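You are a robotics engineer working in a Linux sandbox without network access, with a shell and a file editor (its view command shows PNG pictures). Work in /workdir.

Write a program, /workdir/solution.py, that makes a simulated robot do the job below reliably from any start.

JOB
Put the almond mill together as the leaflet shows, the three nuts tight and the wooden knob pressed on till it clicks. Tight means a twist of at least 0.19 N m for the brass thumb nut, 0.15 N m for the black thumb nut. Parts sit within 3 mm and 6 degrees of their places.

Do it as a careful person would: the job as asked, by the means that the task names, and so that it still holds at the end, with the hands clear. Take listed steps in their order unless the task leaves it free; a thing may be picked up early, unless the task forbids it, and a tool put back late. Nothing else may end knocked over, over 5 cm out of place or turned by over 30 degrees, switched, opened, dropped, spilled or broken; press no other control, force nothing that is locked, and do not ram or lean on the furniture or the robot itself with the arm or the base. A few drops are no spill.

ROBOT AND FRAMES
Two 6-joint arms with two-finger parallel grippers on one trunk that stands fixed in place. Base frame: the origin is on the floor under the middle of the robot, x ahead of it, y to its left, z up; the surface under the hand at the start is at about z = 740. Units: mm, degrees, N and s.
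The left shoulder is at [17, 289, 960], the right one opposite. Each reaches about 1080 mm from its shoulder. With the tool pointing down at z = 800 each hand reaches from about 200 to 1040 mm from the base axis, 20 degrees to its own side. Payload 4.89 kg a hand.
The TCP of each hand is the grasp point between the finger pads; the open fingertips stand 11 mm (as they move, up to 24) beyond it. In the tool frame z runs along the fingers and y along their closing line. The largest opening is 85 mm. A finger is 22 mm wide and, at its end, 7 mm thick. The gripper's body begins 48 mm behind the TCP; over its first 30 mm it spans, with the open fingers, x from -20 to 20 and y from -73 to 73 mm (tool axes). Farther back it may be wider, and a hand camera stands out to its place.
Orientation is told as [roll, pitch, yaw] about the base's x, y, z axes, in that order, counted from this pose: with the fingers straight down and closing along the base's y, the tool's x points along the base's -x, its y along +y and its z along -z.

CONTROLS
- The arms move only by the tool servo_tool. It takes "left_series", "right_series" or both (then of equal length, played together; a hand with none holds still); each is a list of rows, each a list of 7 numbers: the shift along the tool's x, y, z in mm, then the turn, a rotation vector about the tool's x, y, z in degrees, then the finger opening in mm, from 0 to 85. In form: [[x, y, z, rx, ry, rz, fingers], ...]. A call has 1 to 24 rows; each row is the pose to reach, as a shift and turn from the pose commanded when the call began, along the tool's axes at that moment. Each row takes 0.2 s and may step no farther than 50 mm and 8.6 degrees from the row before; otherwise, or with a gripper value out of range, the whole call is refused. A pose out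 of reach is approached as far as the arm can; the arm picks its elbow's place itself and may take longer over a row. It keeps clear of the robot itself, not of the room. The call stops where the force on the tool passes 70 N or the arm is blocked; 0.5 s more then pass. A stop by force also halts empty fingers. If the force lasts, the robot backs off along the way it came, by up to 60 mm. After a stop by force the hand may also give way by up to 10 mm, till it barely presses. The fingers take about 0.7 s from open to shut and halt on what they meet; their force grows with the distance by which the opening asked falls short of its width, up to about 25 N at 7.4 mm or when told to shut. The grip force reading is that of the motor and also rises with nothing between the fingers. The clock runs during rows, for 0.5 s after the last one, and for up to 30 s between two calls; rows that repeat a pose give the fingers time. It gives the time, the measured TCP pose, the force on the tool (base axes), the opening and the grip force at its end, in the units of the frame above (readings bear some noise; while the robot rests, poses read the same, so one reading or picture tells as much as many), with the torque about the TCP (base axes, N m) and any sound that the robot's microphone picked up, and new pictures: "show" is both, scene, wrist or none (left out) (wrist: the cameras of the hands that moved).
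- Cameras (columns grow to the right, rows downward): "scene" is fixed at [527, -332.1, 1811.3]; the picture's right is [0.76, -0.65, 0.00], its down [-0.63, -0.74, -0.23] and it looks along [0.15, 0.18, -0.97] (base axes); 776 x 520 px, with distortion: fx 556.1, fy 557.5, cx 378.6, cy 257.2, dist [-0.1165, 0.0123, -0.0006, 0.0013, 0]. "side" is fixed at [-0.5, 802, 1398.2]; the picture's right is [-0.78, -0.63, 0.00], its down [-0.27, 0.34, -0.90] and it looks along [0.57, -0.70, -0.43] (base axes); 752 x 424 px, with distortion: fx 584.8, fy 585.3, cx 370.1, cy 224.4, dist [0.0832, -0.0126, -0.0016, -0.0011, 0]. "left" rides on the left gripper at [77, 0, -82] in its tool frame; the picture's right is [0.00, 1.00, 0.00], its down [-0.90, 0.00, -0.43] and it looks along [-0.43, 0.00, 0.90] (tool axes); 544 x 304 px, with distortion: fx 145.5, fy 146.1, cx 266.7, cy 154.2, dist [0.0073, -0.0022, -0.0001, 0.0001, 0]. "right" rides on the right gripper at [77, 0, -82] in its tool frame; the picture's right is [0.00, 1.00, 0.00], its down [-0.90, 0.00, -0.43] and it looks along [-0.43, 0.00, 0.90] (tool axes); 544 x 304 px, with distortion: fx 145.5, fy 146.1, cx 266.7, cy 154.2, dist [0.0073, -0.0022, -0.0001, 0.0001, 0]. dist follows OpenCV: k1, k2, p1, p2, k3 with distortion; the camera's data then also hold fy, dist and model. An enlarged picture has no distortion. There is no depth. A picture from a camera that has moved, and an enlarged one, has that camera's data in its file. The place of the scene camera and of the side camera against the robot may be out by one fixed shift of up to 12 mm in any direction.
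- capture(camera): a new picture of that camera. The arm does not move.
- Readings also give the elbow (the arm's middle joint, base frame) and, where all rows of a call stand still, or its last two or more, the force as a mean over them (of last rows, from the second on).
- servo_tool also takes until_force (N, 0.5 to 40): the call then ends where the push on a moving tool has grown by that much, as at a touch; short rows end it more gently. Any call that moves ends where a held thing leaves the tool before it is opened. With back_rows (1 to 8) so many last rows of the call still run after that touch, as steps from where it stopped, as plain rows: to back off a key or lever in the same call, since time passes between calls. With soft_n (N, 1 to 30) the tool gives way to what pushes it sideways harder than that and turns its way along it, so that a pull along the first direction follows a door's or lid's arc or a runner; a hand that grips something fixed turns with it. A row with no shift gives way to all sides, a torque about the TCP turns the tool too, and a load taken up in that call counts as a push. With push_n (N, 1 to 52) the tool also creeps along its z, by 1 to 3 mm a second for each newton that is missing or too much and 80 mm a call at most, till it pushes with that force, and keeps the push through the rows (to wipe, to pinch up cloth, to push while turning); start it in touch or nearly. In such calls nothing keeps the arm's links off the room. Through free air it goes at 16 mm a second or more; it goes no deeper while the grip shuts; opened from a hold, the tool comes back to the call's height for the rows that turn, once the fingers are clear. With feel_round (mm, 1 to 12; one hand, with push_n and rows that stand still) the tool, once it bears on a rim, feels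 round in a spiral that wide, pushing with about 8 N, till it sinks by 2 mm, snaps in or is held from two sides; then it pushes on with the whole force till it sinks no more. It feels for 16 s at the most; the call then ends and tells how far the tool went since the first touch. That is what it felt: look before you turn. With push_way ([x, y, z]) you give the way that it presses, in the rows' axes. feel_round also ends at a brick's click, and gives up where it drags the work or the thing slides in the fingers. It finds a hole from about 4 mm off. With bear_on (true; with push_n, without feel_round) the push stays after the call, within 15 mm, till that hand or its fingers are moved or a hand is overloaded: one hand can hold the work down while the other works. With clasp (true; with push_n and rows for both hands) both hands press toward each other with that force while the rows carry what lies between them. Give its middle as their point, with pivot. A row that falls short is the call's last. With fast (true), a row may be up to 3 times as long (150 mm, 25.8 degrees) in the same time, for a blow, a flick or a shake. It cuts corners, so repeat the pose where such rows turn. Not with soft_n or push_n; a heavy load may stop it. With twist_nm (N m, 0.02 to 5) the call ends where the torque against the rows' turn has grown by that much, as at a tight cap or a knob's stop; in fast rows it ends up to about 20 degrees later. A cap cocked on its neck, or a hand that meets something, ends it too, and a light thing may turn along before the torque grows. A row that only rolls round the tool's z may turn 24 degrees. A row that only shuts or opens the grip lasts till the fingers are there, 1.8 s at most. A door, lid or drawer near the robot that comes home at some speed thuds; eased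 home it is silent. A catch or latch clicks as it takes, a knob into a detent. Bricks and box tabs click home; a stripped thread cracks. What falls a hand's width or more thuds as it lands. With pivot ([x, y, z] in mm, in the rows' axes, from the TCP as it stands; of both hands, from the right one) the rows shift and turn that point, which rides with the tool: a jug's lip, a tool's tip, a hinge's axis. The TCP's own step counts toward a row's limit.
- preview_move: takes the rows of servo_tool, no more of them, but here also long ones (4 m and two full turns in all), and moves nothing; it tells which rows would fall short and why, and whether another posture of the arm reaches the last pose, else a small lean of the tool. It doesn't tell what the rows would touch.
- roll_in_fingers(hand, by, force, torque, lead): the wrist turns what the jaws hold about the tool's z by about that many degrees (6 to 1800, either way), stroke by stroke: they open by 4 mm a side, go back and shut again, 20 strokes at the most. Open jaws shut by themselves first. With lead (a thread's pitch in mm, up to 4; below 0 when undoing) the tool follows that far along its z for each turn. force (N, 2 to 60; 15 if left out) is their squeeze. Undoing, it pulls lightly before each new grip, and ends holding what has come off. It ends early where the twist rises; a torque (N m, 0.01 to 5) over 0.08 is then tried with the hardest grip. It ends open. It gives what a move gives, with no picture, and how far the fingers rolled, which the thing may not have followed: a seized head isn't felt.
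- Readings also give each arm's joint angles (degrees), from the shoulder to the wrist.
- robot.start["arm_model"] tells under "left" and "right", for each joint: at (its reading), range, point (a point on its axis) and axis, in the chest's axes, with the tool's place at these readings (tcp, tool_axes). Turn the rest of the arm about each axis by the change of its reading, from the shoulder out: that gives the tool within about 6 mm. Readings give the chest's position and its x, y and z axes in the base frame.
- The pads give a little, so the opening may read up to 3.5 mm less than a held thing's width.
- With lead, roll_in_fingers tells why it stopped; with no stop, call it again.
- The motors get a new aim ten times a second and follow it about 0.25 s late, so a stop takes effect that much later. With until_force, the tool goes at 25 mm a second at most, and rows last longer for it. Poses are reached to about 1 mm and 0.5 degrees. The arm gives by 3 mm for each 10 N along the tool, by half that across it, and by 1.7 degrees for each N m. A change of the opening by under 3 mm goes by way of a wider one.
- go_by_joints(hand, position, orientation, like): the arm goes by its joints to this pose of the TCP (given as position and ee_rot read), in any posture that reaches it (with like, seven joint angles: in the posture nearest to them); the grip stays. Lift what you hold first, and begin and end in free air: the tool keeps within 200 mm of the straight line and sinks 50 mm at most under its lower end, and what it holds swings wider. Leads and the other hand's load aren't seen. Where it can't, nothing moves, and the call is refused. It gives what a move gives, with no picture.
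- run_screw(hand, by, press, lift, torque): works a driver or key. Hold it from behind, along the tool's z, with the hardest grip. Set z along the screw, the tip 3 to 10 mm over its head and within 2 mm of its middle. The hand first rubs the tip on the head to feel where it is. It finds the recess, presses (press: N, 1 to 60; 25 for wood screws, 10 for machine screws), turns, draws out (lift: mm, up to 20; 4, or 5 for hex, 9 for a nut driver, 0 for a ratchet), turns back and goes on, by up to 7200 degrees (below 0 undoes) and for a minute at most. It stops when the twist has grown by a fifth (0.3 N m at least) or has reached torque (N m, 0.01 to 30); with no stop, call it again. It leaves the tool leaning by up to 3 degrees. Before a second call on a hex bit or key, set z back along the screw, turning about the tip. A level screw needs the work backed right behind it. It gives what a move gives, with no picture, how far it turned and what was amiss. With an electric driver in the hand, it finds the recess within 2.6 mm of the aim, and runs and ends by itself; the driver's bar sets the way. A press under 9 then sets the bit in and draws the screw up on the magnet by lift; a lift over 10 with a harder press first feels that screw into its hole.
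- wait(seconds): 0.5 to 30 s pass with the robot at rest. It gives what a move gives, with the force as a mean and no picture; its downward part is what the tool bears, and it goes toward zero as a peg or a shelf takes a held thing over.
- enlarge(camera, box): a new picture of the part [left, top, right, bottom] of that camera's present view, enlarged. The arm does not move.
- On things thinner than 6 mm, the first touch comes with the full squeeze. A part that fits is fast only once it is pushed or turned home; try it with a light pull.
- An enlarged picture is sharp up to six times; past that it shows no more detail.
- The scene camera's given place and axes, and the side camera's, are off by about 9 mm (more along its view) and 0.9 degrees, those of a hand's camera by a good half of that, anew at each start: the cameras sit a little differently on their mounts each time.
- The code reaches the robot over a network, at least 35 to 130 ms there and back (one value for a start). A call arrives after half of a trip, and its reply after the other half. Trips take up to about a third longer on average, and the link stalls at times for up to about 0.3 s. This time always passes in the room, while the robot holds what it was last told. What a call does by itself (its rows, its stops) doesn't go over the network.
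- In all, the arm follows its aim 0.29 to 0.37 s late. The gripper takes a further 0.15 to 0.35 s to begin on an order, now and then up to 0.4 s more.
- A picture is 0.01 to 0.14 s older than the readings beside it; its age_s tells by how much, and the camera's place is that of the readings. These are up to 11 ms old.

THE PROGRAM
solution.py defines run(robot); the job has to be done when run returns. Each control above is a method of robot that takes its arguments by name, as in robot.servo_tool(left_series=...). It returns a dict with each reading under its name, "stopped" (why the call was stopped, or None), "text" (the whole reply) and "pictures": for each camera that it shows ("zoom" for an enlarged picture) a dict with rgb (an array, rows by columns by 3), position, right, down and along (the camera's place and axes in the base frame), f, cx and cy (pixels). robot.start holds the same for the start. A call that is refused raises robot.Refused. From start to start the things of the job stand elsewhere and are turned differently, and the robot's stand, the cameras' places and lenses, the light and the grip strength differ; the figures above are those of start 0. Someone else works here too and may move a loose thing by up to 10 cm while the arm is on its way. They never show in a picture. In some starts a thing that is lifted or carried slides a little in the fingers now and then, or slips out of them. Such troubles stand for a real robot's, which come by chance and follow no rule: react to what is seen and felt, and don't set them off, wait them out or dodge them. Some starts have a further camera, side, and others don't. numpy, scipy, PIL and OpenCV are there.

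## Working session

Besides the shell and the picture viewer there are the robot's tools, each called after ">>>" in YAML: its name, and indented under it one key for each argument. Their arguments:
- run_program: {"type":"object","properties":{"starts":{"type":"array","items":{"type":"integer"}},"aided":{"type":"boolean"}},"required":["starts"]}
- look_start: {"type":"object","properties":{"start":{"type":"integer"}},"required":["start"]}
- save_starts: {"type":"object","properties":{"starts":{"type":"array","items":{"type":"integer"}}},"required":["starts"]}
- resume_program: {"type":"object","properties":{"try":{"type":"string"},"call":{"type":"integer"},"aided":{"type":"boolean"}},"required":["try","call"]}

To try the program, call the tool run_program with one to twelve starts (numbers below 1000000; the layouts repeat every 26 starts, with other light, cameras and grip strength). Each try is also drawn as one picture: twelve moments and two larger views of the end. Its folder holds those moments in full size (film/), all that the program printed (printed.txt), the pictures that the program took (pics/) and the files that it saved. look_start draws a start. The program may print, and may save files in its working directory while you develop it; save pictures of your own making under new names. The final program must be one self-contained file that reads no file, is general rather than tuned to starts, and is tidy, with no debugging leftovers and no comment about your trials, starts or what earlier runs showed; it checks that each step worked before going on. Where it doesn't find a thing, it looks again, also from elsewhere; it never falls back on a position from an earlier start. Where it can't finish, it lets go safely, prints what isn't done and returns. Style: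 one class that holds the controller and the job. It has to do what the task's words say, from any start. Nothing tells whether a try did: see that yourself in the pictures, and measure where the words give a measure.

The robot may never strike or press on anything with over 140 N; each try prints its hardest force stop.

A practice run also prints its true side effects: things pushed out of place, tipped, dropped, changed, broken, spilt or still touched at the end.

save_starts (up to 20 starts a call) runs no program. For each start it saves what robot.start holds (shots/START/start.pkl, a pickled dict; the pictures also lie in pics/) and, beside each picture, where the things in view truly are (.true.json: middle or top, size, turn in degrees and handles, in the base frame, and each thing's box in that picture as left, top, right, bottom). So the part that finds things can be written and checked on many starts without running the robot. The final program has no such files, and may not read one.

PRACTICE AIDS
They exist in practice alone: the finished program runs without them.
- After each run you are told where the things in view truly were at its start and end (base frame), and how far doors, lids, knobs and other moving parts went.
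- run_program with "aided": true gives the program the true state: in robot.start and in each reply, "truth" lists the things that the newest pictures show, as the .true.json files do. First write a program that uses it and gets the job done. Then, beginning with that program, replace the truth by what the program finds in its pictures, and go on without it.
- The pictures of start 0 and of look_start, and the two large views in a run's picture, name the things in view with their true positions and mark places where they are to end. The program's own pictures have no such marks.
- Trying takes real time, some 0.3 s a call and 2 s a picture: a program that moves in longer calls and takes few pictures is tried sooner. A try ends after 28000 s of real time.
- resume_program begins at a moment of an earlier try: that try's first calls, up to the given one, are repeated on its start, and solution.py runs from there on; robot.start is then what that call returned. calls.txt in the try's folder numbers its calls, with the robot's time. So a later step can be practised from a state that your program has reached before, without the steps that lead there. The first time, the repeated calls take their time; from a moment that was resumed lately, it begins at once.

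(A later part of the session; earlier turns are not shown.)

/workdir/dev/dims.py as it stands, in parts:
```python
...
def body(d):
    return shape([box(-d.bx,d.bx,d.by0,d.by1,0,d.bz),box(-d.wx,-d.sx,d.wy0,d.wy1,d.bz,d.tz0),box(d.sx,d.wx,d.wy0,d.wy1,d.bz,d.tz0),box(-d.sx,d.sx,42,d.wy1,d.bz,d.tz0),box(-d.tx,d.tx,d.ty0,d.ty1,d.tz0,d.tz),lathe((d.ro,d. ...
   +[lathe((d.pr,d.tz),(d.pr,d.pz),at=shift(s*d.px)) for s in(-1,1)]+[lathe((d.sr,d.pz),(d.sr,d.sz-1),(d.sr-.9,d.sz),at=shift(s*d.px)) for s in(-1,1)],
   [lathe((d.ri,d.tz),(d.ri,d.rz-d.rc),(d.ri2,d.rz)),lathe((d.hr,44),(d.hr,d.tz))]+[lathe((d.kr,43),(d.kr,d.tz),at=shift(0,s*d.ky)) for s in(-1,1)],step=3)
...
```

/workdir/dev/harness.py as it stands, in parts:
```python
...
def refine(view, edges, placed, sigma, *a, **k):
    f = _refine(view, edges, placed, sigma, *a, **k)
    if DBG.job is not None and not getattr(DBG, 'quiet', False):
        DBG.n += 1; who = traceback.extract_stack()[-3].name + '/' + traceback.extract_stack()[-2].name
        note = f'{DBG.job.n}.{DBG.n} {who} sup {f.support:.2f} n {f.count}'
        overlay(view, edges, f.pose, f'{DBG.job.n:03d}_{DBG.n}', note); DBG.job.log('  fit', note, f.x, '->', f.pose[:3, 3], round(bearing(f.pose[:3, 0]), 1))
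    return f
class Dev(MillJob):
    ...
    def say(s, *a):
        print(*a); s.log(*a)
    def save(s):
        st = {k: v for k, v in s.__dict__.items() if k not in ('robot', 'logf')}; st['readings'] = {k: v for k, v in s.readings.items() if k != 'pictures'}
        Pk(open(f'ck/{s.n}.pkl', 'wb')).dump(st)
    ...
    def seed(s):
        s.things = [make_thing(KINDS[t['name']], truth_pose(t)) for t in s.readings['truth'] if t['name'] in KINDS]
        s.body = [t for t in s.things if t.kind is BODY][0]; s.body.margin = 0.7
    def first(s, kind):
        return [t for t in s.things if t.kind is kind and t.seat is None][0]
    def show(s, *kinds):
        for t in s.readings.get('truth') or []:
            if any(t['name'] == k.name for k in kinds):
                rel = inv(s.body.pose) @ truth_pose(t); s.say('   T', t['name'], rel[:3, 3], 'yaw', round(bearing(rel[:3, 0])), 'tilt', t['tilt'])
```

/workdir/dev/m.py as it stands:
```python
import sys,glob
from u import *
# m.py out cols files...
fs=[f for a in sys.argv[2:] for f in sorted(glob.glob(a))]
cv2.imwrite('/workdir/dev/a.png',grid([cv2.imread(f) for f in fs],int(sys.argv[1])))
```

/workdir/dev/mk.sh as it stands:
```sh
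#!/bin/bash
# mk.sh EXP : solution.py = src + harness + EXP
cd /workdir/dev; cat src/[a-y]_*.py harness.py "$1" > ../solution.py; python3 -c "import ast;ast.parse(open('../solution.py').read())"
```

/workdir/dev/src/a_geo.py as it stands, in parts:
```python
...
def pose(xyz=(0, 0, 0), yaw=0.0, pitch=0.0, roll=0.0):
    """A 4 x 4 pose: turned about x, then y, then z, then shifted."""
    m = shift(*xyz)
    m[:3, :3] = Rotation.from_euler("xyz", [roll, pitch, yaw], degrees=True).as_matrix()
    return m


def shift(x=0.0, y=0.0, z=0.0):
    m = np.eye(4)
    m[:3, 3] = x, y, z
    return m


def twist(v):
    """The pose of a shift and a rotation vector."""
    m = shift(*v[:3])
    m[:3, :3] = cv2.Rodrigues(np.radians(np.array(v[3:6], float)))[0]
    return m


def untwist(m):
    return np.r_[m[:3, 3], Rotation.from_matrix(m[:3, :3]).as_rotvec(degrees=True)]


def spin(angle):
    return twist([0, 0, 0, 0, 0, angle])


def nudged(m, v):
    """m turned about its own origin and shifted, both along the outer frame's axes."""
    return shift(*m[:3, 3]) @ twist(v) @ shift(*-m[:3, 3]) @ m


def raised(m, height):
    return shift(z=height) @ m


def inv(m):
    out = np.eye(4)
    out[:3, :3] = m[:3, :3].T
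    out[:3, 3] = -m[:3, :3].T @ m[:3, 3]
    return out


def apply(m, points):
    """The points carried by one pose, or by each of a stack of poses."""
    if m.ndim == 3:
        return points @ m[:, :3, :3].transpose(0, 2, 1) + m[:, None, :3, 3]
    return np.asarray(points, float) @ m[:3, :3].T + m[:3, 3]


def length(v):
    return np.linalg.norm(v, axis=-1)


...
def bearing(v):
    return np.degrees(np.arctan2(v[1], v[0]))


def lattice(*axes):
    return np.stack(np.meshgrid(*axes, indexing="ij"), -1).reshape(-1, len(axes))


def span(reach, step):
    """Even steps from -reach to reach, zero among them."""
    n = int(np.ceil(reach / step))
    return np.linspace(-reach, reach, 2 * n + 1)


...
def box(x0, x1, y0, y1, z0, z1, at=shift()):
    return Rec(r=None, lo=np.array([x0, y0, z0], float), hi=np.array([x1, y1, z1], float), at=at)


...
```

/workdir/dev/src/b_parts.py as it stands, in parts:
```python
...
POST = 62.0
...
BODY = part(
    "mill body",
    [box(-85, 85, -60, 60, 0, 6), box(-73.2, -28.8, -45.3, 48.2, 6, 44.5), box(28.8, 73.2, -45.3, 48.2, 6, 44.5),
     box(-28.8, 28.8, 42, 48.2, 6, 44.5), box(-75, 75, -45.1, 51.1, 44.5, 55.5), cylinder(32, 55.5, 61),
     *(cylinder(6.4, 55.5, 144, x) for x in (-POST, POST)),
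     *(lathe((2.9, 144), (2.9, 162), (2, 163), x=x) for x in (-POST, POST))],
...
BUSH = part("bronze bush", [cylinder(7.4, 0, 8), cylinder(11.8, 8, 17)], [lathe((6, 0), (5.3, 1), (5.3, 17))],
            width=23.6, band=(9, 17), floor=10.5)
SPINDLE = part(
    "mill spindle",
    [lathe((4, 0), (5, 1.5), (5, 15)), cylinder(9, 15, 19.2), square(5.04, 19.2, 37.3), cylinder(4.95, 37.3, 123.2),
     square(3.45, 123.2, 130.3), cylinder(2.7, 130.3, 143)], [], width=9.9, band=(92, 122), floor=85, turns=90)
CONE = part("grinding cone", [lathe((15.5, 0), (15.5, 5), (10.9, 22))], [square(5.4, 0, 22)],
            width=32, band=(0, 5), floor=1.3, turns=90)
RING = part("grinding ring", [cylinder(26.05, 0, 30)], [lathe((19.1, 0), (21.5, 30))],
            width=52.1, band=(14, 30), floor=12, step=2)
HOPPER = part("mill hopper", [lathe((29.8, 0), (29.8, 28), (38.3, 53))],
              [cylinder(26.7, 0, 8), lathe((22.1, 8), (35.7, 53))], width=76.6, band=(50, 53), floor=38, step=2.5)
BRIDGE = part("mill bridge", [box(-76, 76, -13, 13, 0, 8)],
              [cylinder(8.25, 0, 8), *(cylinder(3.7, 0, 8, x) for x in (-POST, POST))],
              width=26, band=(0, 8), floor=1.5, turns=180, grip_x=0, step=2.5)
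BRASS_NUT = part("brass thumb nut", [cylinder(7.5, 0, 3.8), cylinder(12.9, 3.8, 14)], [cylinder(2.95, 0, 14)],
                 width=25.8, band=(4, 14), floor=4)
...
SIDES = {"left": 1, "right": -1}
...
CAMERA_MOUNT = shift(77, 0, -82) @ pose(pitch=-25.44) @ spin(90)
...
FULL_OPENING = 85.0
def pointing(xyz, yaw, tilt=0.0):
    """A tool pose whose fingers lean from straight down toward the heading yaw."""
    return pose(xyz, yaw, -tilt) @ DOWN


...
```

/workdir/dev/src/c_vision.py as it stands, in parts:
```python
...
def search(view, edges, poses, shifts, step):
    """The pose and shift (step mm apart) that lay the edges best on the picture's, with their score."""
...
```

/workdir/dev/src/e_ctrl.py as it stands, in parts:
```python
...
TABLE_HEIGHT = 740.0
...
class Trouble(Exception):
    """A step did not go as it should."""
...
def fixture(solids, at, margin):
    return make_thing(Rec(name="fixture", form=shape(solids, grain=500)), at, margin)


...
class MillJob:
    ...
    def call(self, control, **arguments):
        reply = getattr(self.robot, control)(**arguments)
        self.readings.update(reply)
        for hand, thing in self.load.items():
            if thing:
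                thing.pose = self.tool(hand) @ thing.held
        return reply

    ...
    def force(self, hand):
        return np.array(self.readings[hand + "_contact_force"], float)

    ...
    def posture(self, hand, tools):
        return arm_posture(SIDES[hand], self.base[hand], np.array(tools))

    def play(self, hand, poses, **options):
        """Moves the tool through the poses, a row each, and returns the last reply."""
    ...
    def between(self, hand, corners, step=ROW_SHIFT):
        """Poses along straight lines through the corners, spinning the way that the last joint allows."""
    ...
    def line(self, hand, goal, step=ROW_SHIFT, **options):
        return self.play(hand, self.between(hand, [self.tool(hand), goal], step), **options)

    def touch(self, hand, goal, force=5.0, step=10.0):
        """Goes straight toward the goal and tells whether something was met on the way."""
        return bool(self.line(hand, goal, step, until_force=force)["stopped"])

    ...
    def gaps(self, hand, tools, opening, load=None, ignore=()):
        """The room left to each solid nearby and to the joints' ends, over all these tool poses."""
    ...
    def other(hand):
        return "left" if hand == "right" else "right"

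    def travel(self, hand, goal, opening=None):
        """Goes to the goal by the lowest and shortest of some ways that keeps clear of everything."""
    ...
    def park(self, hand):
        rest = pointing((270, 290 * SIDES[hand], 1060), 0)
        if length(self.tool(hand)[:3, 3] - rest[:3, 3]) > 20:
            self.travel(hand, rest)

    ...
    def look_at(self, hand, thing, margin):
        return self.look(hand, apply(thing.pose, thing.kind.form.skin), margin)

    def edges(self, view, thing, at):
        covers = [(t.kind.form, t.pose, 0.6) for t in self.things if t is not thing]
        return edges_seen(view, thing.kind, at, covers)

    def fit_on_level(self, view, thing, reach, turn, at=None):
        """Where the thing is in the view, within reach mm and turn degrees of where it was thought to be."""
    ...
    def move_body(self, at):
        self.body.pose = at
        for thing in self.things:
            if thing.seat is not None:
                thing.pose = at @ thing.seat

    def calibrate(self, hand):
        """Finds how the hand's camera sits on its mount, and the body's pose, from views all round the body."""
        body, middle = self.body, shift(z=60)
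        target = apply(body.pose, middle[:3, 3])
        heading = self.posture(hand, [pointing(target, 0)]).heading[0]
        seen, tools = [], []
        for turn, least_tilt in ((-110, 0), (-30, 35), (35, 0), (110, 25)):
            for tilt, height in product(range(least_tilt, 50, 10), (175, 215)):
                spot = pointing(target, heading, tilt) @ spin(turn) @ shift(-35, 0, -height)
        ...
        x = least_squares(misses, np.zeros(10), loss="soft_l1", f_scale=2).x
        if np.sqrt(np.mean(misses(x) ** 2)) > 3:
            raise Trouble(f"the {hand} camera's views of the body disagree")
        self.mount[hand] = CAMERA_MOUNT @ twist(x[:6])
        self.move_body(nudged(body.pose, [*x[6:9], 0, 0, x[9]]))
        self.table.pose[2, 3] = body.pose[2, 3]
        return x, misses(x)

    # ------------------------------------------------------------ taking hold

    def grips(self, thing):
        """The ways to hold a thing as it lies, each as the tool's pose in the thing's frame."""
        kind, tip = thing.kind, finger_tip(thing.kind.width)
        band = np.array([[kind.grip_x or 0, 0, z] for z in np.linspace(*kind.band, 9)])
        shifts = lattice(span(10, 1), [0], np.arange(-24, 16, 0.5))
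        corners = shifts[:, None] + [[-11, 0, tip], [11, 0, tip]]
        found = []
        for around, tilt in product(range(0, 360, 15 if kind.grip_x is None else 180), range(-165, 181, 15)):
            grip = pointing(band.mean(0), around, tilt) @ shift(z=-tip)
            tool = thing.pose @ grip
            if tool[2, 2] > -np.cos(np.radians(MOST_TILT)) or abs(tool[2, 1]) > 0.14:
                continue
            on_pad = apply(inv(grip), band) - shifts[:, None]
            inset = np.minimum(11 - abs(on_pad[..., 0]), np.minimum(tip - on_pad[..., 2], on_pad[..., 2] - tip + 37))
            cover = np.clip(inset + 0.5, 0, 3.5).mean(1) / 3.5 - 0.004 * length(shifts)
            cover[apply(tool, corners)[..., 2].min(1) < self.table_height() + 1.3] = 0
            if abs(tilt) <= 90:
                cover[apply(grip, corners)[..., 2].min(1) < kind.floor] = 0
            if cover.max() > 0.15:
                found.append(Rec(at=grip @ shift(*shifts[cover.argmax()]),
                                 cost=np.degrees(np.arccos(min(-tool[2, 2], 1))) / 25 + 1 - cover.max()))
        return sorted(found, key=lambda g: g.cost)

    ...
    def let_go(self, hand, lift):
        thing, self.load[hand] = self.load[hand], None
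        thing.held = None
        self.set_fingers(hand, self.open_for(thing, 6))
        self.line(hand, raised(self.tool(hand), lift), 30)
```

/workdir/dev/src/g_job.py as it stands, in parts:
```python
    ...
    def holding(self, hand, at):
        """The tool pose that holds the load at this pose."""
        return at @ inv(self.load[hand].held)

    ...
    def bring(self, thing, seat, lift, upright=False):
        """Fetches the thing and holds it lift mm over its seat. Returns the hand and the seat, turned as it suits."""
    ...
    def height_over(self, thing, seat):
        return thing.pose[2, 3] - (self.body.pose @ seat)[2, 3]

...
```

```bash
cd /workdir; cut -c1-125 runs/009_start0/arm.txt
```

```text
v still    e [-0.5   0.45  0.5   0.04 -0.09 -0.  ] J [15.4, 34.2, 0.0, 68.9, 103.2, 90.0, -24.7]
v still    e [-0.5   0.45  0.4   0.04 -0.09 -0.  ] J [15.4, 34.2, 0.0, 68.9, 103.2, 90.0, -24.7]
v 1:0.3    e [-0.5   0.15  0.4   0.04 -0.09 -0.  ] J [15.4, 34.2, 0.0, 68.9, 103.2, 90.0, -24.7]
v 1:0.3    e [-0.5  -0.15  0.4   0.04 -0.09 -0.  ] J [15.4, 34.2, 0.0, 68.9, 103.2, 90.0, -24.7]
v 1:0.3    e [-0.96  0.5   0.4   0.04 -0.09 -0.  ] J [15.4, 34.1, 0.0, 69.0, 103.2, 90.0, -24.6]
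v 1:0.3    e [-0.96  0.2   0.4   0.04 -0.09 -0.  ] J [15.4, 34.1, 0.0, 69.0, 103.2, 90.0, -24.6]
v 1:0.3    e [-0.96 -0.1   0.4   0.04 -0.09 -0.  ] J [15.4, 34.1, 0.0, 69.0, 103.2, 90.0, -24.6]
v 1:0.3    e [-0.96 -0.4   0.4   0.04 -0.09 -0.  ] J [15.4, 34.1, 0.0, 69.0, 103.2, 90.0, -24.6]
v 1:0.3    e [-0.17 -0.08  0.8   0.    0.    0.  ] J [15.5, 34.3, 0.0, 68.8, 103.1, 90.0, -24.6]
v 1:0.3    e [-0.72  0.28  0.2   0.04 -0.09 -0.  ] J [15.5, 34.2, 0.0, 68.9, 103.2, 90.0, -24.5]
v 1:-0.3   e [-0.72  0.58  0.2   0.04 -0.09 -0.  ] J [15.5, 34.2, 0.0, 68.9, 103.2, 90.0, -24.5]
v 1:-0.3   e [-0.2   0.12 -0.6   0.04 -0.09 -0.  ] J [15.5, 34.3, 0.0, 68.9, 103.2, 90.0, -24.6]
v 1:-0.3   e [-0.99 -0.19  0.5   0.04 -0.09 -0.  ] J [15.4, 34.1, 0.0, 69.0, 103.2, 90.0, -24.6]
v 1:-0.3   e [-0.89  0.08  0.4   0.04 -0.09 -0.  ] J [15.4, 34.2, 0.0, 69.0, 103.2, 90.0, -24.6]
v 1:-0.3   e [-0.89  0.38  0.4   0.04 -0.09 -0.  ] J [15.4, 34.2, 0.0, 69.0, 103.2, 90.0, -24.6]
v 1:-0.3   e [-0.25 -0.01  0.4   0.04 -0.09 -0.  ] J [15.4, 34.2, 0.0, 68.9, 103.2, 90.0, -24.7]
v 1:-0.3   e [-0.35  0.31  0.5   0.04 -0.09 -0.  ] J [15.4, 34.2, 0.0, 68.9, 103.2, 90.0, -24.7]
v 1:-0.3   e [-0.38  0.52 -0.8   0.04 -0.09 -0.  ] J [15.4, 34.3, 0.0, 69.0, 103.3, 90.0, -24.7]
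v 0:0.3    e [-0.68  0.52 -0.7   0.04 -0.09 -0.  ] J [15.4, 34.2, 0.0, 69.0, 103.3, 90.0, -24.7]
v 0:0.3    e [-0.98  0.52 -0.7   0.04 -0.09 -0.  ] J [15.4, 34.2, 0.0, 69.0, 103.3, 90.0, -24.7]
v 0:0.3    e [-0.79 -0.34  0.7   0.04 -0.09 -0.  ] J [15.3, 34.3, 0.0, 68.8, 103.1, 90.0, -24.7]
v 0:0.3    e [-0.24  0.46  0.5   0.    0.    0.  ] J [15.3, 34.4, 0.0, 68.6, 103.0, 90.0, -24.7]
v 0:0.3    e [-0.57  0.37  0.6   0.04 -0.09 -0.  ] J [15.3, 34.4, 0.0, 68.6, 103.0, 90.0, -24.7]
v 0:0.3    e [-0.87  0.37  0.6   0.04 -0.09 -0.  ] J [15.3, 34.4, 0.0, 68.6, 103.0, 90.0, -24.7]
v 0:0.3    e [-1.17  0.37  0.6   0.04 -0.09 -0.  ] J [15.3, 34.4, 0.0, 68.6, 103.0, 90.0, -24.7]
v 0:-0.3   e [-0.87  0.37  0.6   0.04 -0.09 -0.  ] J [15.3, 34.4, 0.0, 68.6, 103.0, 90.0, -24.7]
v 0:-0.3   e [-0.57  0.37  0.6   0.04 -0.09 -0.  ] J [15.3, 34.4, 0.0, 68.6, 103.0, 90.0, -24.7]
v 0:-0.3   e [-0.27  0.37  0.6   0.04 -0.09 -0.  ] J [15.3, 34.4, 0.0, 68.6, 103.0, 90.0, -24.7]
v 0:-0.3   e [ 0.03  0.37  0.6   0.04 -0.09 -0.  ] J [15.3, 34.4, 0.0, 68.6, 103.0, 90.0, -24.7]
v 0:-0.3   e [-0.22 -0.52  0.6   0.04 -0.09 -0.  ] J [15.3, 34.3, 0.0, 68.8, 103.1, 90.0, -24.7]
v 0:-0.3   e [ 0.1  -0.42  0.6   0.04 -0.09 -0.  ] J [15.3, 34.3, 0.0, 68.8, 103.1, 90.0, -24.7]
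v 0:-0.3   e [ 0.4  -0.42  0.6   0.04 -0.09 -0.  ] J [15.3, 34.3, 0.0, 68.8, 103.1, 90.0, -24.7]
v 2:-4     e [-0.22 -0.04  0.    0.    0.    0.  ] J [15.3, 34.4, 0.0, 69.3, 103.7, 90.0, -24.7]
v 2:-4     e [-0.76  0.62  0.1   0.    0.    0.  ] J [15.4, 34.5, 0.0, 69.8, 104.3, 90.0, -24.7]
v 2:-4     e [-0.5   0.45  0.2   0.04 -0.09 -0.  ] J [15.4, 34.6, 0.0, 70.2, 104.8, 90.0, -24.7]
v 2:-4     e [-0.72  0.4  -0.1   0.04 -0.09 -0.  ] J [15.4, 34.8, 0.0, 70.5, 105.3, 90.0, -24.7]
v 2:-4     e [-0.27 -0.24  0.    0.    0.    0.  ] J [15.3, 35.0, 0.0, 70.8, 105.8, 90.0, -24.7]
v 2:4      e [ 0.11 -0.34  0.1   0.04 -0.09 -0.  ] J [15.3, 34.8, 0.0, 70.4, 105.3, 90.0, -24.7]
v 2:4      e [-0.23 -0.46  0.    0.    0.    0.  ] J [15.3, 34.7, 0.0, 70.1, 104.8, 90.0, -24.7]
v 2:-1     e [-0.2  -0.36  0.1   0.04 -0.09 -0.  ] J [15.3, 34.7, 0.0, 70.2, 104.9, 90.0, -24.7]
v 2:-1     e [-0.08 -0.29  0.1   0.04 -0.09 -0.  ] J [15.3, 34.7, 0.0, 70.3, 105.0, 90.0, -24.7]
v 2:-1     e [ 0.11 -0.34  0.    0.04 -0.09 -0.  ] J [15.3, 34.8, 0.0, 70.3, 105.1, 90.0, -24.7]
v 2:-1     e [-0.72  0.4   0.2   0.04 -0.09 -0.  ] J [15.4, 34.7, 0.0, 70.5, 105.3, 90.0, -24.7]
v 2:-1     e [-0.6   0.47  0.1   0.04 -0.09 -0.  ] J [15.4, 34.8, 0.0, 70.6, 105.4, 90.0, -24.7]
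v 2:-1     e [-0.43  0.33  0.2   0.04 -0.09 -0.  ] J [15.4, 34.8, 0.0, 70.7, 105.5, 90.0, -24.7]
v 3:0.15   e [-0.43  0.33  0.3  -0.11 -0.09 -0.  ] J [15.4, 34.8, 0.0, 70.7, 105.6, 90.0, -24.7]
v 3:0.15   e [-0.43  0.33  0.2  -0.26 -0.09 -0.  ] J [15.4, 34.8, 0.0, 70.7, 105.6, 90.0, -24.7]
v 3:0.15   e [-0.08 -0.29  0.2   0.    0.21  0.  ] J [15.2, 35.0, 0.0, 70.3, 105.1, 89.5, -24.9]
v 3:0.15   e [-0.01 -0.41  0.2  -0.15  0.21  0.  ] J [15.2, 35.0, 0.0, 70.3, 105.1, 89.5, -24.9]
v 3:0.15   e [-0.26 -0.55  0.1  -0.04 -0.11  0.  ] J [15.1, 34.7, 0.0, 70.9, 105.8, 89.3, -25.0]
v 4:0.15   e [-0.13 -0.48  0.2   0.   -0.35  0.  ] J [15.1, 34.7, 0.0, 70.9, 105.8, 89.3, -25.0]
v 4:0.15   e [-0.65  0.28  0.5   0.12  0.21  0.  ] J [15.1, 35.0, 0.0, 70.2, 104.7, 89.1, -25.0]
v 4:0.15   e [-0.53  0.35  0.4   0.12  0.06  0.  ] J [15.1, 35.0, 0.0, 70.2, 104.7, 89.1, -25.0]
v 4:0.15   e [-0.53  0.35  0.5   0.12 -0.09  0.  ] J [15.1, 35.0, 0.0, 70.2, 104.7, 89.1, -25.0]
v 4:0.15   e [ 0.16 -0.56  0.2   0.12 -0.24  0.  ] J [15.0, 35.1, 0.0, 70.1, 104.6, 89.1, -25.0]
v jump     e [-0.5  -0.72 -0.42  0.19  0.07 -0.13] J [15.4, 37.2, 0.0, 67.5, 102.1, 92.0, -26.9]
v dither   e [-0.36 -0.24 -0.42  0.1   0.02  0.08] J [15.5, 37.3, 0.0, 67.4, 102.0, 92.1, -26.9]
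v down     e [-0.07 -0.32 -0.02  0.05  0.11  0.08] J [15.5, 37.5, 0.0, 67.8, 102.6, 92.1, -26.9]
v jump     e [-0.38  0.36 -0.3  -0.17 -0.09  0.07] J [15.8, 37.2, 0.0, 69.6, 105.5, 89.7, -26.3]
v dither   e [-0.96  0.11 -0.4  -0.04  0.09 -0.03] J [15.7, 37.2, 0.0, 69.7, 105.3, 89.5, -26.3]
v down     e [-0.77  0.05 -0.8  -0.04  0.09 -0.03] J [15.7, 37.5, 0.0, 70.0, 105.9, 89.5, -26.3]
v jump     e [-0.72 -0.15  0.11  0.03  0.17 -0.04] J [16.0, 36.6, 0.0, 70.2, 104.6, 92.0, -27.2]
v dither   e [-0.63 -0.17  0.21 -0.06  0.13 -0.14] J [16.1, 36.6, 0.0, 70.2, 104.6, 92.0, -27.2]
v down     e [ 0.23  0.32  0.21 -0.06  0.13 -0.14] J [16.1, 36.9, 0.0, 70.4, 105.1, 92.0, -27.1]
v hook     e [ 0.32 -0.12  0.01 -0.06 -0.1   0.27] J [16.1, 36.8, 0.0, 70.7, 105.5, 92.0, -27.5]
v hook     e [-0.09 -0.11 -0.09  0.03 -0.05  0.06] J [16.0, 36.8, 0.0, 70.7, 105.5, 92.0, -27.3]
v hook     e [-0.11  0.2  -0.29 -0.06 -0.1   0.07] J [16.1, 36.8, 0.0, 70.7, 105.5, 92.0, -27.3]
v hook     e [-0.25  0.45  0.01  0.03 -0.05  0.16] J [16.1, 36.8, 0.0, 70.7, 105.4, 91.9, -27.4]
t still    e [ 0.89 -0.25  0.2  -0.12 -0.22 -0.14] J [3.4, 24.8, 0.0, 86.7, 87.7, 50.8, 55.0]
t still    e [ 0.89 -0.25  0.2  -0.12 -0.22 -0.14] J [3.4, 24.8, 0.0, 86.7, 87.7, 50.8, 55.0]
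t 2:-4     e [-0.18  0.41  0.3  -0.12 -0.22 -0.14] J [3.5, 24.9, 0.0, 87.2, 88.3, 50.8, 55.0]
t 2:-4     e [ 0.12  0.29  0.   -0.12 -0.22 -0.14] J [3.5, 25.1, 0.0, 87.5, 88.9, 50.8, 55.0]
t 2:-4     e [ 0.01  0.2  -0.1  -0.12 -0.22 -0.14] J [3.5, 25.3, 0.0, 87.8, 89.5, 50.8, 55.0]
t 2:-4     e [ 0.02  0.4   0.5  -0.12 -0.22 -0.14] J [3.5, 25.5, 0.0, 88.1, 89.9, 50.8, 55.0]
t 2:-4     e [ 0.22  0.39  0.7  -0.12 -0.22 -0.14] J [3.5, 25.7, 0.0, 88.4, 90.5, 50.8, 55.0]
t 1:0.4    e [ 0.12 -0.11  0.7  -0.12 -0.22 -0.14] J [3.5, 25.7, 0.0, 88.4, 90.5, 50.8, 55.0]
t 1:0.4    e [ 0.12 -0.51  0.7  -0.12 -0.22 -0.14] J [3.5, 25.7, 0.0, 88.4, 90.5, 50.8, 55.0]
t 1:0.4    e [-0.09  0.61  0.5  -0.12 -0.22 -0.14] J [3.6, 25.8, 0.0, 88.4, 90.6, 50.8, 55.2]
t 1:0.4    e [-0.1   0.11  0.5  -0.12 -0.22 -0.14] J [3.6, 25.8, 0.0, 88.4, 90.6, 50.8, 55.2]
t 1:0.4    e [-0.11  1.21  0.8  -0.12 -0.22 -0.14] J [3.7, 25.8, 0.0, 88.3, 90.7, 50.7, 55.4]
t 1:0.4    e [-0.11  0.81  0.7  -0.12 -0.22 -0.14] J [3.7, 25.8, 0.0, 88.4, 90.7, 50.7, 55.3]
t 1:-0.4   e [-0.11  1.11  0.7  -0.12 -0.22 -0.14] J [3.7, 25.8, 0.0, 88.4, 90.7, 50.7, 55.3]
t 1:-0.4   e [ 0.11  0.2   0.7  -0.12 -0.22 -0.14] J [3.6, 25.8, 0.0, 88.4, 90.6, 50.7, 55.2]
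t 1:-0.4   e [ 0.21  0.69  0.7  -0.12 -0.22 -0.14] J [3.6, 25.8, 0.0, 88.4, 90.6, 50.8, 55.2]
t 1:-0.4   e [ 0.11  1.    0.7  -0.12 -0.22 -0.14] J [3.6, 25.8, 0.0, 88.4, 90.6, 50.8, 55.2]
t 1:-0.4   e [-0.08  0.01  0.7  -0.12 -0.22 -0.14] J [3.5, 25.7, 0.0, 88.4, 90.5, 50.8, 55.0]
t 1:-0.4   e [-0.08  0.41  0.7  -0.12 -0.22 -0.14] J [3.5, 25.7, 0.0, 88.4, 90.5, 50.8, 55.0]
t jump     e [ 0.65 -0.69  0.38  0.03  0.31 -0.15] J [3.8, 28.4, 0.0, 84.4, 86.2, 54.2, 54.1]
t dither   e [ 0.27 -0.27  0.18 -0.06  0.26 -0.25] J [3.8, 28.3, 0.0, 84.6, 86.3, 54.2, 54.2]
t down     e [ 0.28 -0.17 -0.02  0.03  0.31 -0.25] J [3.8, 28.6, 0.0, 85.0, 87.0, 54.1, 54.2]
t jump     e [-0.09 -0.46  0.2   0.02  0.14 -0.28] J [4.2, 28.8, 0.0, 86.9, 90.0, 51.3, 53.7]
t dither   e [ 0.75  0.09 -0.1   0.1   0.19 -0.18] J [4.3, 29.0, 0.0, 86.6, 89.9, 51.3, 53.7]
t down     e [-0.1  -0.66  0.8   0.1   0.19 -0.18] J [4.2, 29.1, 0.0, 87.1, 90.5, 51.3, 53.6]
t jump     e [-0.22 -0.59  1.31 -0.16  0.03 -0.05] J [4.6, 28.3, 0.0, 86.3, 88.4, 54.3, 53.8]
t dither   e [ 0.4  -0.23  0.31 -0.11  0.14 -0.29] J [4.6, 28.3, 0.0, 86.4, 88.7, 54.1, 54.0]
t down     e [ 0.6  -0.24  0.61 -0.11  0.14 -0.29] J [4.6, 28.6, 0.0, 86.7, 89.2, 54.1, 54.0]
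t hook     e [ 0.5  -0.33  0.51 -0.05  0.25 -0.12] J [4.6, 28.7, 0.0, 86.5, 89.0, 54.1, 53.8]
t hook     e [ 0.29 -0.42  0.21 -0.29  0.05  0.01] J [4.7, 28.7, 0.0, 86.5, 89.1, 54.3, 53.8]
t hook     e [ 0.7  -0.34 -0.09  0.01  0.12 -0.15] J [4.6, 28.8, 0.0, 86.6, 89.1, 54.0, 53.7]
t hook     e [-0.1  -0.3   0.41 -0.2   0.09 -0.19] J [4.6, 28.6, 0.0, 86.7, 89.3, 54.2, 54.0]
```

```bash
cd /workdir; grep -o 'R \[[^F]*' runs/009_start0/log.txt | sed -n 1,58p | paste - - 
```

```text
R [719.6, -100.9, 980.4] [0.0, -0.1, 40.0] 	R [719.4, -99.7, 980.5] [0.0, -0.1, 40.0] 
R [719.4, -99.7, 980.4] [0.0, -0.1, 40.0] 	R [719.4, -99.7, 980.4] [0.0, -0.1, 40.0] 
R [719.4, -99.7, 980.4] [0.0, -0.1, 40.0] 	R [718.7, -98.9, 980.4] [0.0, -0.1, 40.0] 
R [718.7, -98.9, 980.4] [0.0, -0.1, 40.0] 	R [718.7, -98.9, 980.4] [0.0, -0.1, 40.0] 
R [718.7, -98.9, 980.4] [0.0, -0.1, 40.0] 	R [719.3, -98.1, 980.8] [0.0, 0.0, 40.0] 
R [718.6, -97.6, 980.2] [0.0, -0.1, 40.0] 	R [718.6, -97.6, 980.2] [0.0, -0.1, 40.0] 
R [719.3, -98.2, 979.4] [0.0, -0.1, 40.0] 	R [718.7, -99.0, 980.5] [0.0, -0.1, 40.0] 
R [718.8, -99.0, 980.4] [0.0, -0.1, 40.0] 	R [718.8, -99.0, 980.4] [0.0, -0.1, 40.0] 
R [719.6, -99.5, 980.4] [0.0, -0.1, 40.0] 	R [719.5, -99.5, 980.5] [0.0, -0.1, 40.0] 
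R [719.5, -99.6, 979.2] [0.0, -0.1, 40.0] 	R [719.5, -99.6, 979.3] [0.0, -0.1, 40.0] 
R [719.5, -99.6, 979.3] [0.0, -0.1, 40.0] 	R [720.2, -100.3, 980.7] [0.0, -0.1, 40.0] 
R [720.8, -99.3, 980.5] [0.0, 0.0, 40.0] 	R [720.8, -99.4, 980.6] [0.0, -0.1, 40.0] 
R [720.8, -99.4, 980.6] [0.0, -0.1, 40.0] 	R [720.8, -99.4, 980.6] [0.0, -0.1, 40.0] 
R [720.8, -99.4, 980.6] [0.0, -0.1, 40.0] 	R [720.8, -99.4, 980.6] [0.0, -0.1, 40.0] 
R [720.8, -99.4, 980.6] [0.0, -0.1, 40.0] 	R [720.8, -99.4, 980.6] [0.0, -0.1, 40.0] 
R [720.5, -100.4, 980.6] [0.0, -0.1, 40.0] 	R [720.5, -100.3, 980.6] [0.0, -0.1, 40.0] 
R [720.5, -100.3, 980.6] [0.0, -0.1, 40.0] 	R [719.8, -100.1, 976.0] [0.0, 0.0, 40.0] 
R [719.1, -99.6, 972.1] [0.0, 0.0, 40.0] 	R [719.4, -99.7, 968.2] [0.0, -0.1, 40.0] 
R [719.2, -99.8, 963.9] [0.0, -0.1, 40.0] 	R [719.8, -100.3, 960.0] [0.0, 0.0, 40.0] 
R [720.2, -100.3, 964.1] [0.0, -0.1, 40.0] 	R [719.9, -100.5, 968.0] [0.0, 0.0, 40.0] 
R [719.9, -100.4, 967.1] [0.0, -0.1, 40.0] 	R [720.0, -100.3, 966.1] [0.0, -0.1, 40.0] 
R [720.2, -100.3, 965.0] [0.0, -0.1, 40.0] 	R [719.2, -99.8, 964.2] [0.0, -0.1, 40.0] 
R [719.3, -99.7, 963.1] [0.0, -0.1, 40.0] 	R [719.5, -99.8, 962.2] [0.0, -0.1, 40.0] 
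R [719.5, -99.8, 962.3] [0.0, -0.1, 40.0] 	R [719.5, -99.8, 962.2] [0.0, -0.1, 40.0] 
R [720.0, -100.3, 962.2] [0.5, 0.0, 40.0] 	R [720.1, -100.4, 962.2] [0.5, 0.0, 40.0] 
R [719.9, -100.6, 962.1] [0.6, -0.4, 40.0] 	R [720.0, -100.5, 962.2] [0.6, -0.5, 40.0] 
R [719.3, -99.9, 962.5] [1.0, 0.1, 40.0] 	R [719.4, -99.8, 962.4] [1.0, 0.1, 40.0] 
R [719.4, -99.8, 962.5] [1.0, 0.1, 40.0] 	R [720.3, -100.5, 962.2] [1.0, 0.1, 40.0] 
R [725.5, -106.4, 952.4] [-0.6, 3.3, 42.3] 	R [725.5, -105.9, 952.4] [-0.7, 3.3, 42.5] 
```

```bash
cd /workdir/dev
python3 - <<'EOF'
p='src/e_ctrl.py';s=open(p).read()
a=s.index("    def calibrate");b=s.index("    # ------------------------------------------------------------ taking hold")
s=s[:a]+'''    def views_round_body(self, hand):
        target = apply(self.body.pose, [0, 0, 60])
        heading = self.posture(hand, [pointing(target, 0)]).heading[0]
        for turn, least_tilt in ((-110, 0), (-30, 35), (35, 0), (110, 25)):
            for tilt, height in product(range(least_tilt, 50, 10), (175, 215)):
                spot = pointing(target, heading, tilt) @ spin(turn) @ shift(-35, 0, -height)
                if self.gaps(hand, [spot], FULL_OPENING).min() > 10:
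                    self.travel(hand, spot, FULL_OPENING)
                    yield self.tool(hand), self.look_at(hand, self.body, 18)
                    break

    def calibrate(self, hand):
        """Finds how the hand's camera sits on its mount, and the body's pose, from views all round the body."""
        def misses(x):
            at = nudged(self.body.pose, [*x[6:9], 0, 0, x[9]]) @ middle
            each = [untwist(inv(at) @ tool @ CAMERA_MOUNT @ twist(x[:6]) @ s @ middle) / [0.2, 0.2, 0.4, 0.2, 0.2, 0.1]
                    for tool, s in seen]
            return np.concatenate([*each, x[:6] / [5, 5, 8, 0.6, 0.6, 0.6], [(at[2, 3] - 60 - TABLE_HEIGHT) / 0.3]])

        views, middle = list(self.views_round_body(hand)), shift(z=60)
        for rough in (True, False, False):
            seen = []
            for tool, view in views:
                view.camera, at = tool @ self.mount[hand], self.body.pose
                if rough:
                    at = self.fit_on_level(view, self.body, 24, 4).pose
                    shifts = lattice(span(7.5, 1.5), span(7.5, 1.5), span(12, 1.5))
                    at = search(view, self.edges(view, self.body, at), [at], shifts, 1.5)[0]
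                fit = refine(view, self.edges(view, self.body, at), lambda x: at @ twist(x), [5, 5, 8, 1, 1, 1])
                if fit.support > 0.5:
                    seen.append((tool, inv(view.camera) @ fit.pose))
            if len(seen) < 3:
                raise Trouble(f"the {hand} camera does not see the body well")
            found = least_squares(misses, np.zeros(10), loss="soft_l1", f_scale=2)
            self.mount[hand] = CAMERA_MOUNT @ twist(found.x[:6])
            self.move_body(nudged(self.body.pose, [*found.x[6:9], 0, 0, found.x[9]]))
        if np.sqrt(np.mean(found.fun ** 2)) > 3:
            raise Trouble(f"the {hand} camera's views of the body disagree")
        self.table.pose[2, 3] = self.body.pose[2, 3]
        return found.x, found.fun

'''+s[b:]
s=s.replace("np.degrees(np.arccos(min(-tool[2, 2], 1))) / 25","np.degrees(np.arccos(min(-tool[2, 2], 1))) / 18")
open(p,'w').write(s)
p='src/g_job.py';s=open(p).read()
s+='''    def aim(self, hand, at, tries=4):
        """Steps down to hold the load at this pose, sideways as exactly as the joints resolve."""
        thing = self.load[hand]
        self.line(hand, self.holding(hand, raised(at, 3)))
        for k in range(tries):
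            tool, miss = self.tool(hand), at[:3, 3] - thing.pose[:3, 3]
            if k and length(miss[:2]) < 0.3:
                break
            self.line(hand, shift(*miss[:2], miss[2] + 2 * (k % 2)) @ tool)

    def sink(self, hand, depth):
        """Lowers the tool by so little that it cannot press hard, and returns the push that it then meets."""
        before, goal = self.force(hand), raised(self.tool(hand), -depth)
        self.play(hand, self.between(hand, [self.tool(hand), goal], 3) + [goal] * 2)
        return self.force(hand)[2] - before[2]

'''
open(p,'w').write(s)
EOF
cat > x1.py <<'EOF'
RESUME=[]
def room0(s):
    s.fixtures=[fixture([box(-500,2000,-500,0,0,1500)],shift(0,-650,740),15),fixture([box(0,500,-2000,2000,0,1500)],shift(1085,0,740),15),
      fixture([box(0,4,-213,213,0,305,pose(pitch=30))],pose((872,-140,740),1.5),10),fixture([box(550,950,370,700,0,40)],shift(z=740),10)]
def rel(s,t,seat):
    return untwist(inv(s.body.pose@seat)@t.pose)
def simple(s,kind,seat,entry,catches,upright=False,keep=False):
    t=s.first(kind); lift=entry+25
    hand,seat=s.bring(t,seat,lift,upright)
    s.say(kind.name,hand,'tool',s.readings[hand+'_ee_rot'],'call',s.n)
    s.aim(hand,raised(s.body.pose@seat,entry+2.5),2)
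    for c in catches:
        if s.height_over(t,seat)>c+8 and s.touch(hand,raised(s.tool(hand),c+6-s.height_over(t,seat)),4): raise Trouble('met '+s.last)
        for k,off in enumerate([(0,0,0)]+[(.8*np.cos(a),.8*np.sin(a),0) for a in range(0,6)] if not(kind is CONE and c<30) else [(0,0,a) for a in(0,5,-5,10,-10,15,-15)]):
            s.aim(hand,nudged(s.body.pose@seat,[*off[:2],c+2.5,0,0,off[2]])); r0=rel(s,t,seat)
            f=s.sink(hand,s.height_over(t,seat)-c+1.8); s.say(f'  catch {c} try {k} from',r0,'to',rel(s,t,seat)[:3],'push %.1f'%f)
            if f<2.5: break
        else: raise Trouble('stuck')
    if keep: return hand,t,seat
    if s.height_over(t,seat)>7 and s.touch(hand,raised(s.tool(hand),3-s.height_over(t,seat)),4): raise Trouble('met '+s.last)
    f=s.sink(hand,s.height_over(t,seat)+1.2); s.say('  seat',rel(s,t,seat),'push %.1f'%f)
    s.let_go(hand,lift+10); t.seat=seat; t.pose=s.body.pose@seat; t.margin=1.0
    f=s.fit_on_level(s.look_at(hand,t,8),t,3,45 if kind.turns==90 else 0); s.say('  seen',untwist(inv(t.pose)@f.pose),round(f.support,2),'call',s.n); s.show(kind) if kind is not BUSH else 0
    t.seat=seat@spin(untwist(inv(t.pose)@f.pose)[5]); t.pose=s.body.pose@t.seat
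    return t
def run(robot):
    s=Dev(robot); s.seed(); room0(s)
    try:
        for h in SIDES: s.park(h)
        for h in ('right','left'):
            s.park(s.other(h)); x,m=s.calibrate(h); s.say(h,x,np.sqrt(np.mean(m**2)),s.body.pose[:3,3],bearing(s.body.pose[:3,0]))
        simple(s,BUSH,shift(z=47.5),8,[7.3])
        sp=simple(s,SPINDLE,shift(z=49.5),15,[14])
        simple(s,CONE,sp.seat@shift(z=19.2),124,[104,18])
        simple(s,RING,shift(z=55.5),137,[5])
        simple(s,HOPPER,shift(z=77.5),115,[7.5])
        simple(s,BRIDGE,shift(z=144),49,[18])
    except Exception: s.say(traceback.format_exc()[-500:])
    s.save()
EOF
./mk.sh x1.py
```

```text
(no output)
```

>>> run_program:
  starts: [0]
  aided: true

```text
start 0: the program ran to its end; ended at 251 s after 174 calls; force stops 0; side effects: none; picture: runs/010_start0/film.png
truly, at the start (base frame, mm): mill body middle [743.0, -94.0, 821.0], turned -24.0 degrees; flour drawer middle [464.0, -58.0, 760.0], turned 51.0 degrees; bronze bush middle [797.0, 253.0, 748.0], turned 73.0 degrees; mill spindle middle [729.0, 118.0, 816.0], turned -83.0 degrees; grinding cone middle [613.0, 177.0, 751.0], turned -108.0 degrees; grinding ring middle [577.0, 51.0, 755.0], turned 11.0 degrees; mill hopper middle [715.0, -263.0, 766.0], turned 157.0 degrees; mill bridge middle [871.0, -442.0, 744.0], turned -18.0 degrees; bronze bush middle [863.0, 212.0, 748.0], turned 158.0 degrees; red collar middle [616.0, -473.0, 746.0], turned -64.0 degrees; mill crank middle [591.0, -291.0, 752.0], turned -138.0 degrees; brass thumb nut middle [663.0, -571.0, 747.0], turned 122.0 degrees; brass thumb nut middle [572.0, -65.0, 747.0], turned 179.0 degrees; black thumb nut middle [540.0, -379.0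, 749.0], turned -25.0 degrees; wooden knob middle [677.0, -424.0, 759.0], turned 151.0 degrees; parts block middle [723.0, 167.0, 750.0], turned -83.0 degrees
truly, at the end (base frame, mm): mill body middle [743.0, -94.0, 821.0], turned -24.0 degrees; flour drawer middle [464.0, -58.0, 760.0], turned 51.0 degrees; bronze bush middle [744.0, -94.0, 796.0], turned 51.0 degrees; mill spindle middle [744.0, -93.0, 861.0], turned -116.0 degrees; grinding cone middle [744.0, -93.0, 820.0], turned -117.0 degrees; grinding ring middle [743.0, -93.0, 811.0], turned 7.0 degrees; mill hopper middle [743.0, -93.0, 844.0], turned -174.0 degrees; mill bridge middle [742.0, -94.0, 888.0], turned -24.0 degrees; bronze bush middle [863.0, 212.0, 748.0], turned 158.0 degrees; red collar middle [616.0, -473.0, 746.0], turned -64.0 degrees; mill crank middle [591.0, -291.0, 752.0], turned -138.0 degrees; brass thumb nut middle [663.0, -571.0, 747.0], turned 122.0 degrees; brass thumb nut middle [572.0, -65.0, 747.0], turned 179.0 degrees; black thumb nut middle [540.0, -379.0, 749.0], turned -25.0 degrees; wooden knob middle [677.0, -424.0, 759.0], turned 151.0 degrees; leaflet middle [968.0, -133.0, 873.0], turned -89.0 degrees
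right [-1.33  2.66  7.77  0.02  0.72 -0.03 -0.   -0.   -0.    0.  ] 0.9943287368961372 [743.6  -93.82 740.33] -23.74959536954493
left [ 0.23  1.08  5.08 -0.17  0.04 -0.02  0.   -0.    0.    0.  ] 0.35891631794608514 [743.58 -94.19 740.05] -23.53846852735712
bronze bush left tool [-0.1, 0.1, -158.7] call 29
  catch 7.3 try 0 from [-0.29  0.3  12.16 -0.21  0.04 -0.24] to [-0.29  0.3   4.76] push 0.1
  seat [-0.38  0.51  0.46 -0.12 -0.01 -0.25] push 2.0
  seen [-0.39  0.35 -0.    0.    0.   -0.  ] 0.66 call 42
mill spindle left tool [-0.1, -0.3, -113.6] call 52
  catch 14 try 0 from [-0.22  0.19 15.99  0.3  -0.1   0.03] to [-0.16  0.33 11.99] push -0.5
  seat [-0.04  0.05  0.49  0.3  -0.1   0.03] push 2.4
  seen [ 0.04  0.09  0.01  0.    0.   -2.73] 0.77 call 62
   T mill spindle [ 0.25  0.41 49.95] yaw -92 tilt 0
grinding cone left tool [0.0, -45.1, -116.5] call 72
  catch 104 try 0 from [ -0.05  -0.24 106.8    0.07   0.13  -0.02] to [  0.12  -0.14 101.8 ] push 0.3
  catch 18 try 0 from [-0.28 -0.56 22.07  0.   -0.27  0.11] to [-0.1  -0.25 16.27] push -2.0
  seat [ 0.17 -0.05  0.79  0.   -0.37  0.01] push 3.2
  seen [-0.71  0.03  0.    0.    0.   -1.61] 0.49 call 91
   T grinding cone [ 0.21  1.02 68.95] yaw -93 tilt 0
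grinding ring left tool [0.1, -44.7, -113.2] call 101
  catch 5 try 0 from [-0.24  0.1   9.06  0.02  0.07 -0.16] to [-0.38 -0.29  2.76] push -0.8
  seat [-0.4  -0.56  0.68 -0.1   0.06 -0.19] push 3.4
  seen [-0.15 -0.28  0.    0.    0.    0.  ] 0.7 call 113
   T grinding ring [-0.04 -0.64 55.95] yaw 31 tilt 0
mill hopper left tool [0.1, -14.9, -24.0] call 123
  catch 7.5 try 0 from [-0.45 -0.   11.3  -0.21 -0.17  0.28] to [-0.55 -0.05  6.21] push -0.4
  seat [-0.09 -0.28  0.51  0.06 -0.1   0.33] push 4.8
  seen [-0.11 -0.32 -0.04  0.    0.    0.01] 0.99 call 137
   T mill hopper [-0.61  0.36 77.95] yaw -150 tilt 0
mill bridge right tool [0.3, 0.4, -23.6] call 161
  catch 18 try 0 from [-0.15 -0.26 22.43  0.3  -0.18 -0.4 ] to [-0.47 -0.28 16.13] push 0.0
  seat [-0.52 -0.42  0.03  0.3  -0.18 -0.3 ] push 3.8
  seen [-0.44 -0.15  0.01  0.    0.   -0.36] 0.97 call 174
   T mill bridge [ -0.99  -0.27 143.95] yaw 0 tilt 0
```

```bash
cd /workdir/dev && sed '/^def run/,$d; /^RESUME/d' x1.py > xlib.py && cat xlib.py > x3.py && cat >> x3.py <<'EOF'
RESUME=[('010_start0',174)]
def run(robot):
    s=Dev(robot)
    try:
        t=min((t for t in s.things if t.kind is BRASS_NUT),key=lambda t:t.pose[0,3])
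        hand,seat=s.bring(t,shift(-POST,0,152),36,True)
        s.aim(hand,raised(s.body.pose@seat,13.5)); s.say(s.n,rel(s,t,seat))
        for k in range(2):
            f=s.sink(hand,s.height_over(t,seat)-9.5 if k==0 else 1); s.say(s.n,rel(s,t,seat),f); 
            if f>3: break
        s.load[hand]=None
        for k in range(5):
            r=s.call('roll_in_fingers',hand=hand,by=1800,torque=0.25,lead=1.0); s.say(s.last); s.show(BRASS_NUT,BODY)
            if 'twist' in r['text'] : break
        s.say(r['text'])
        s.line(hand,raised(s.tool(hand),40)); t.pose=s.body.pose@seat; f=s.fit_on_level(s.look_at(hand,t,8),t,3,0);s.show(BRASS_NUT,BODY)
    except Exception: s.say(traceback.format_exc()[-500:])
    s.save()
EOF
./mk.sh x3.py
```

```text
(no output)
```

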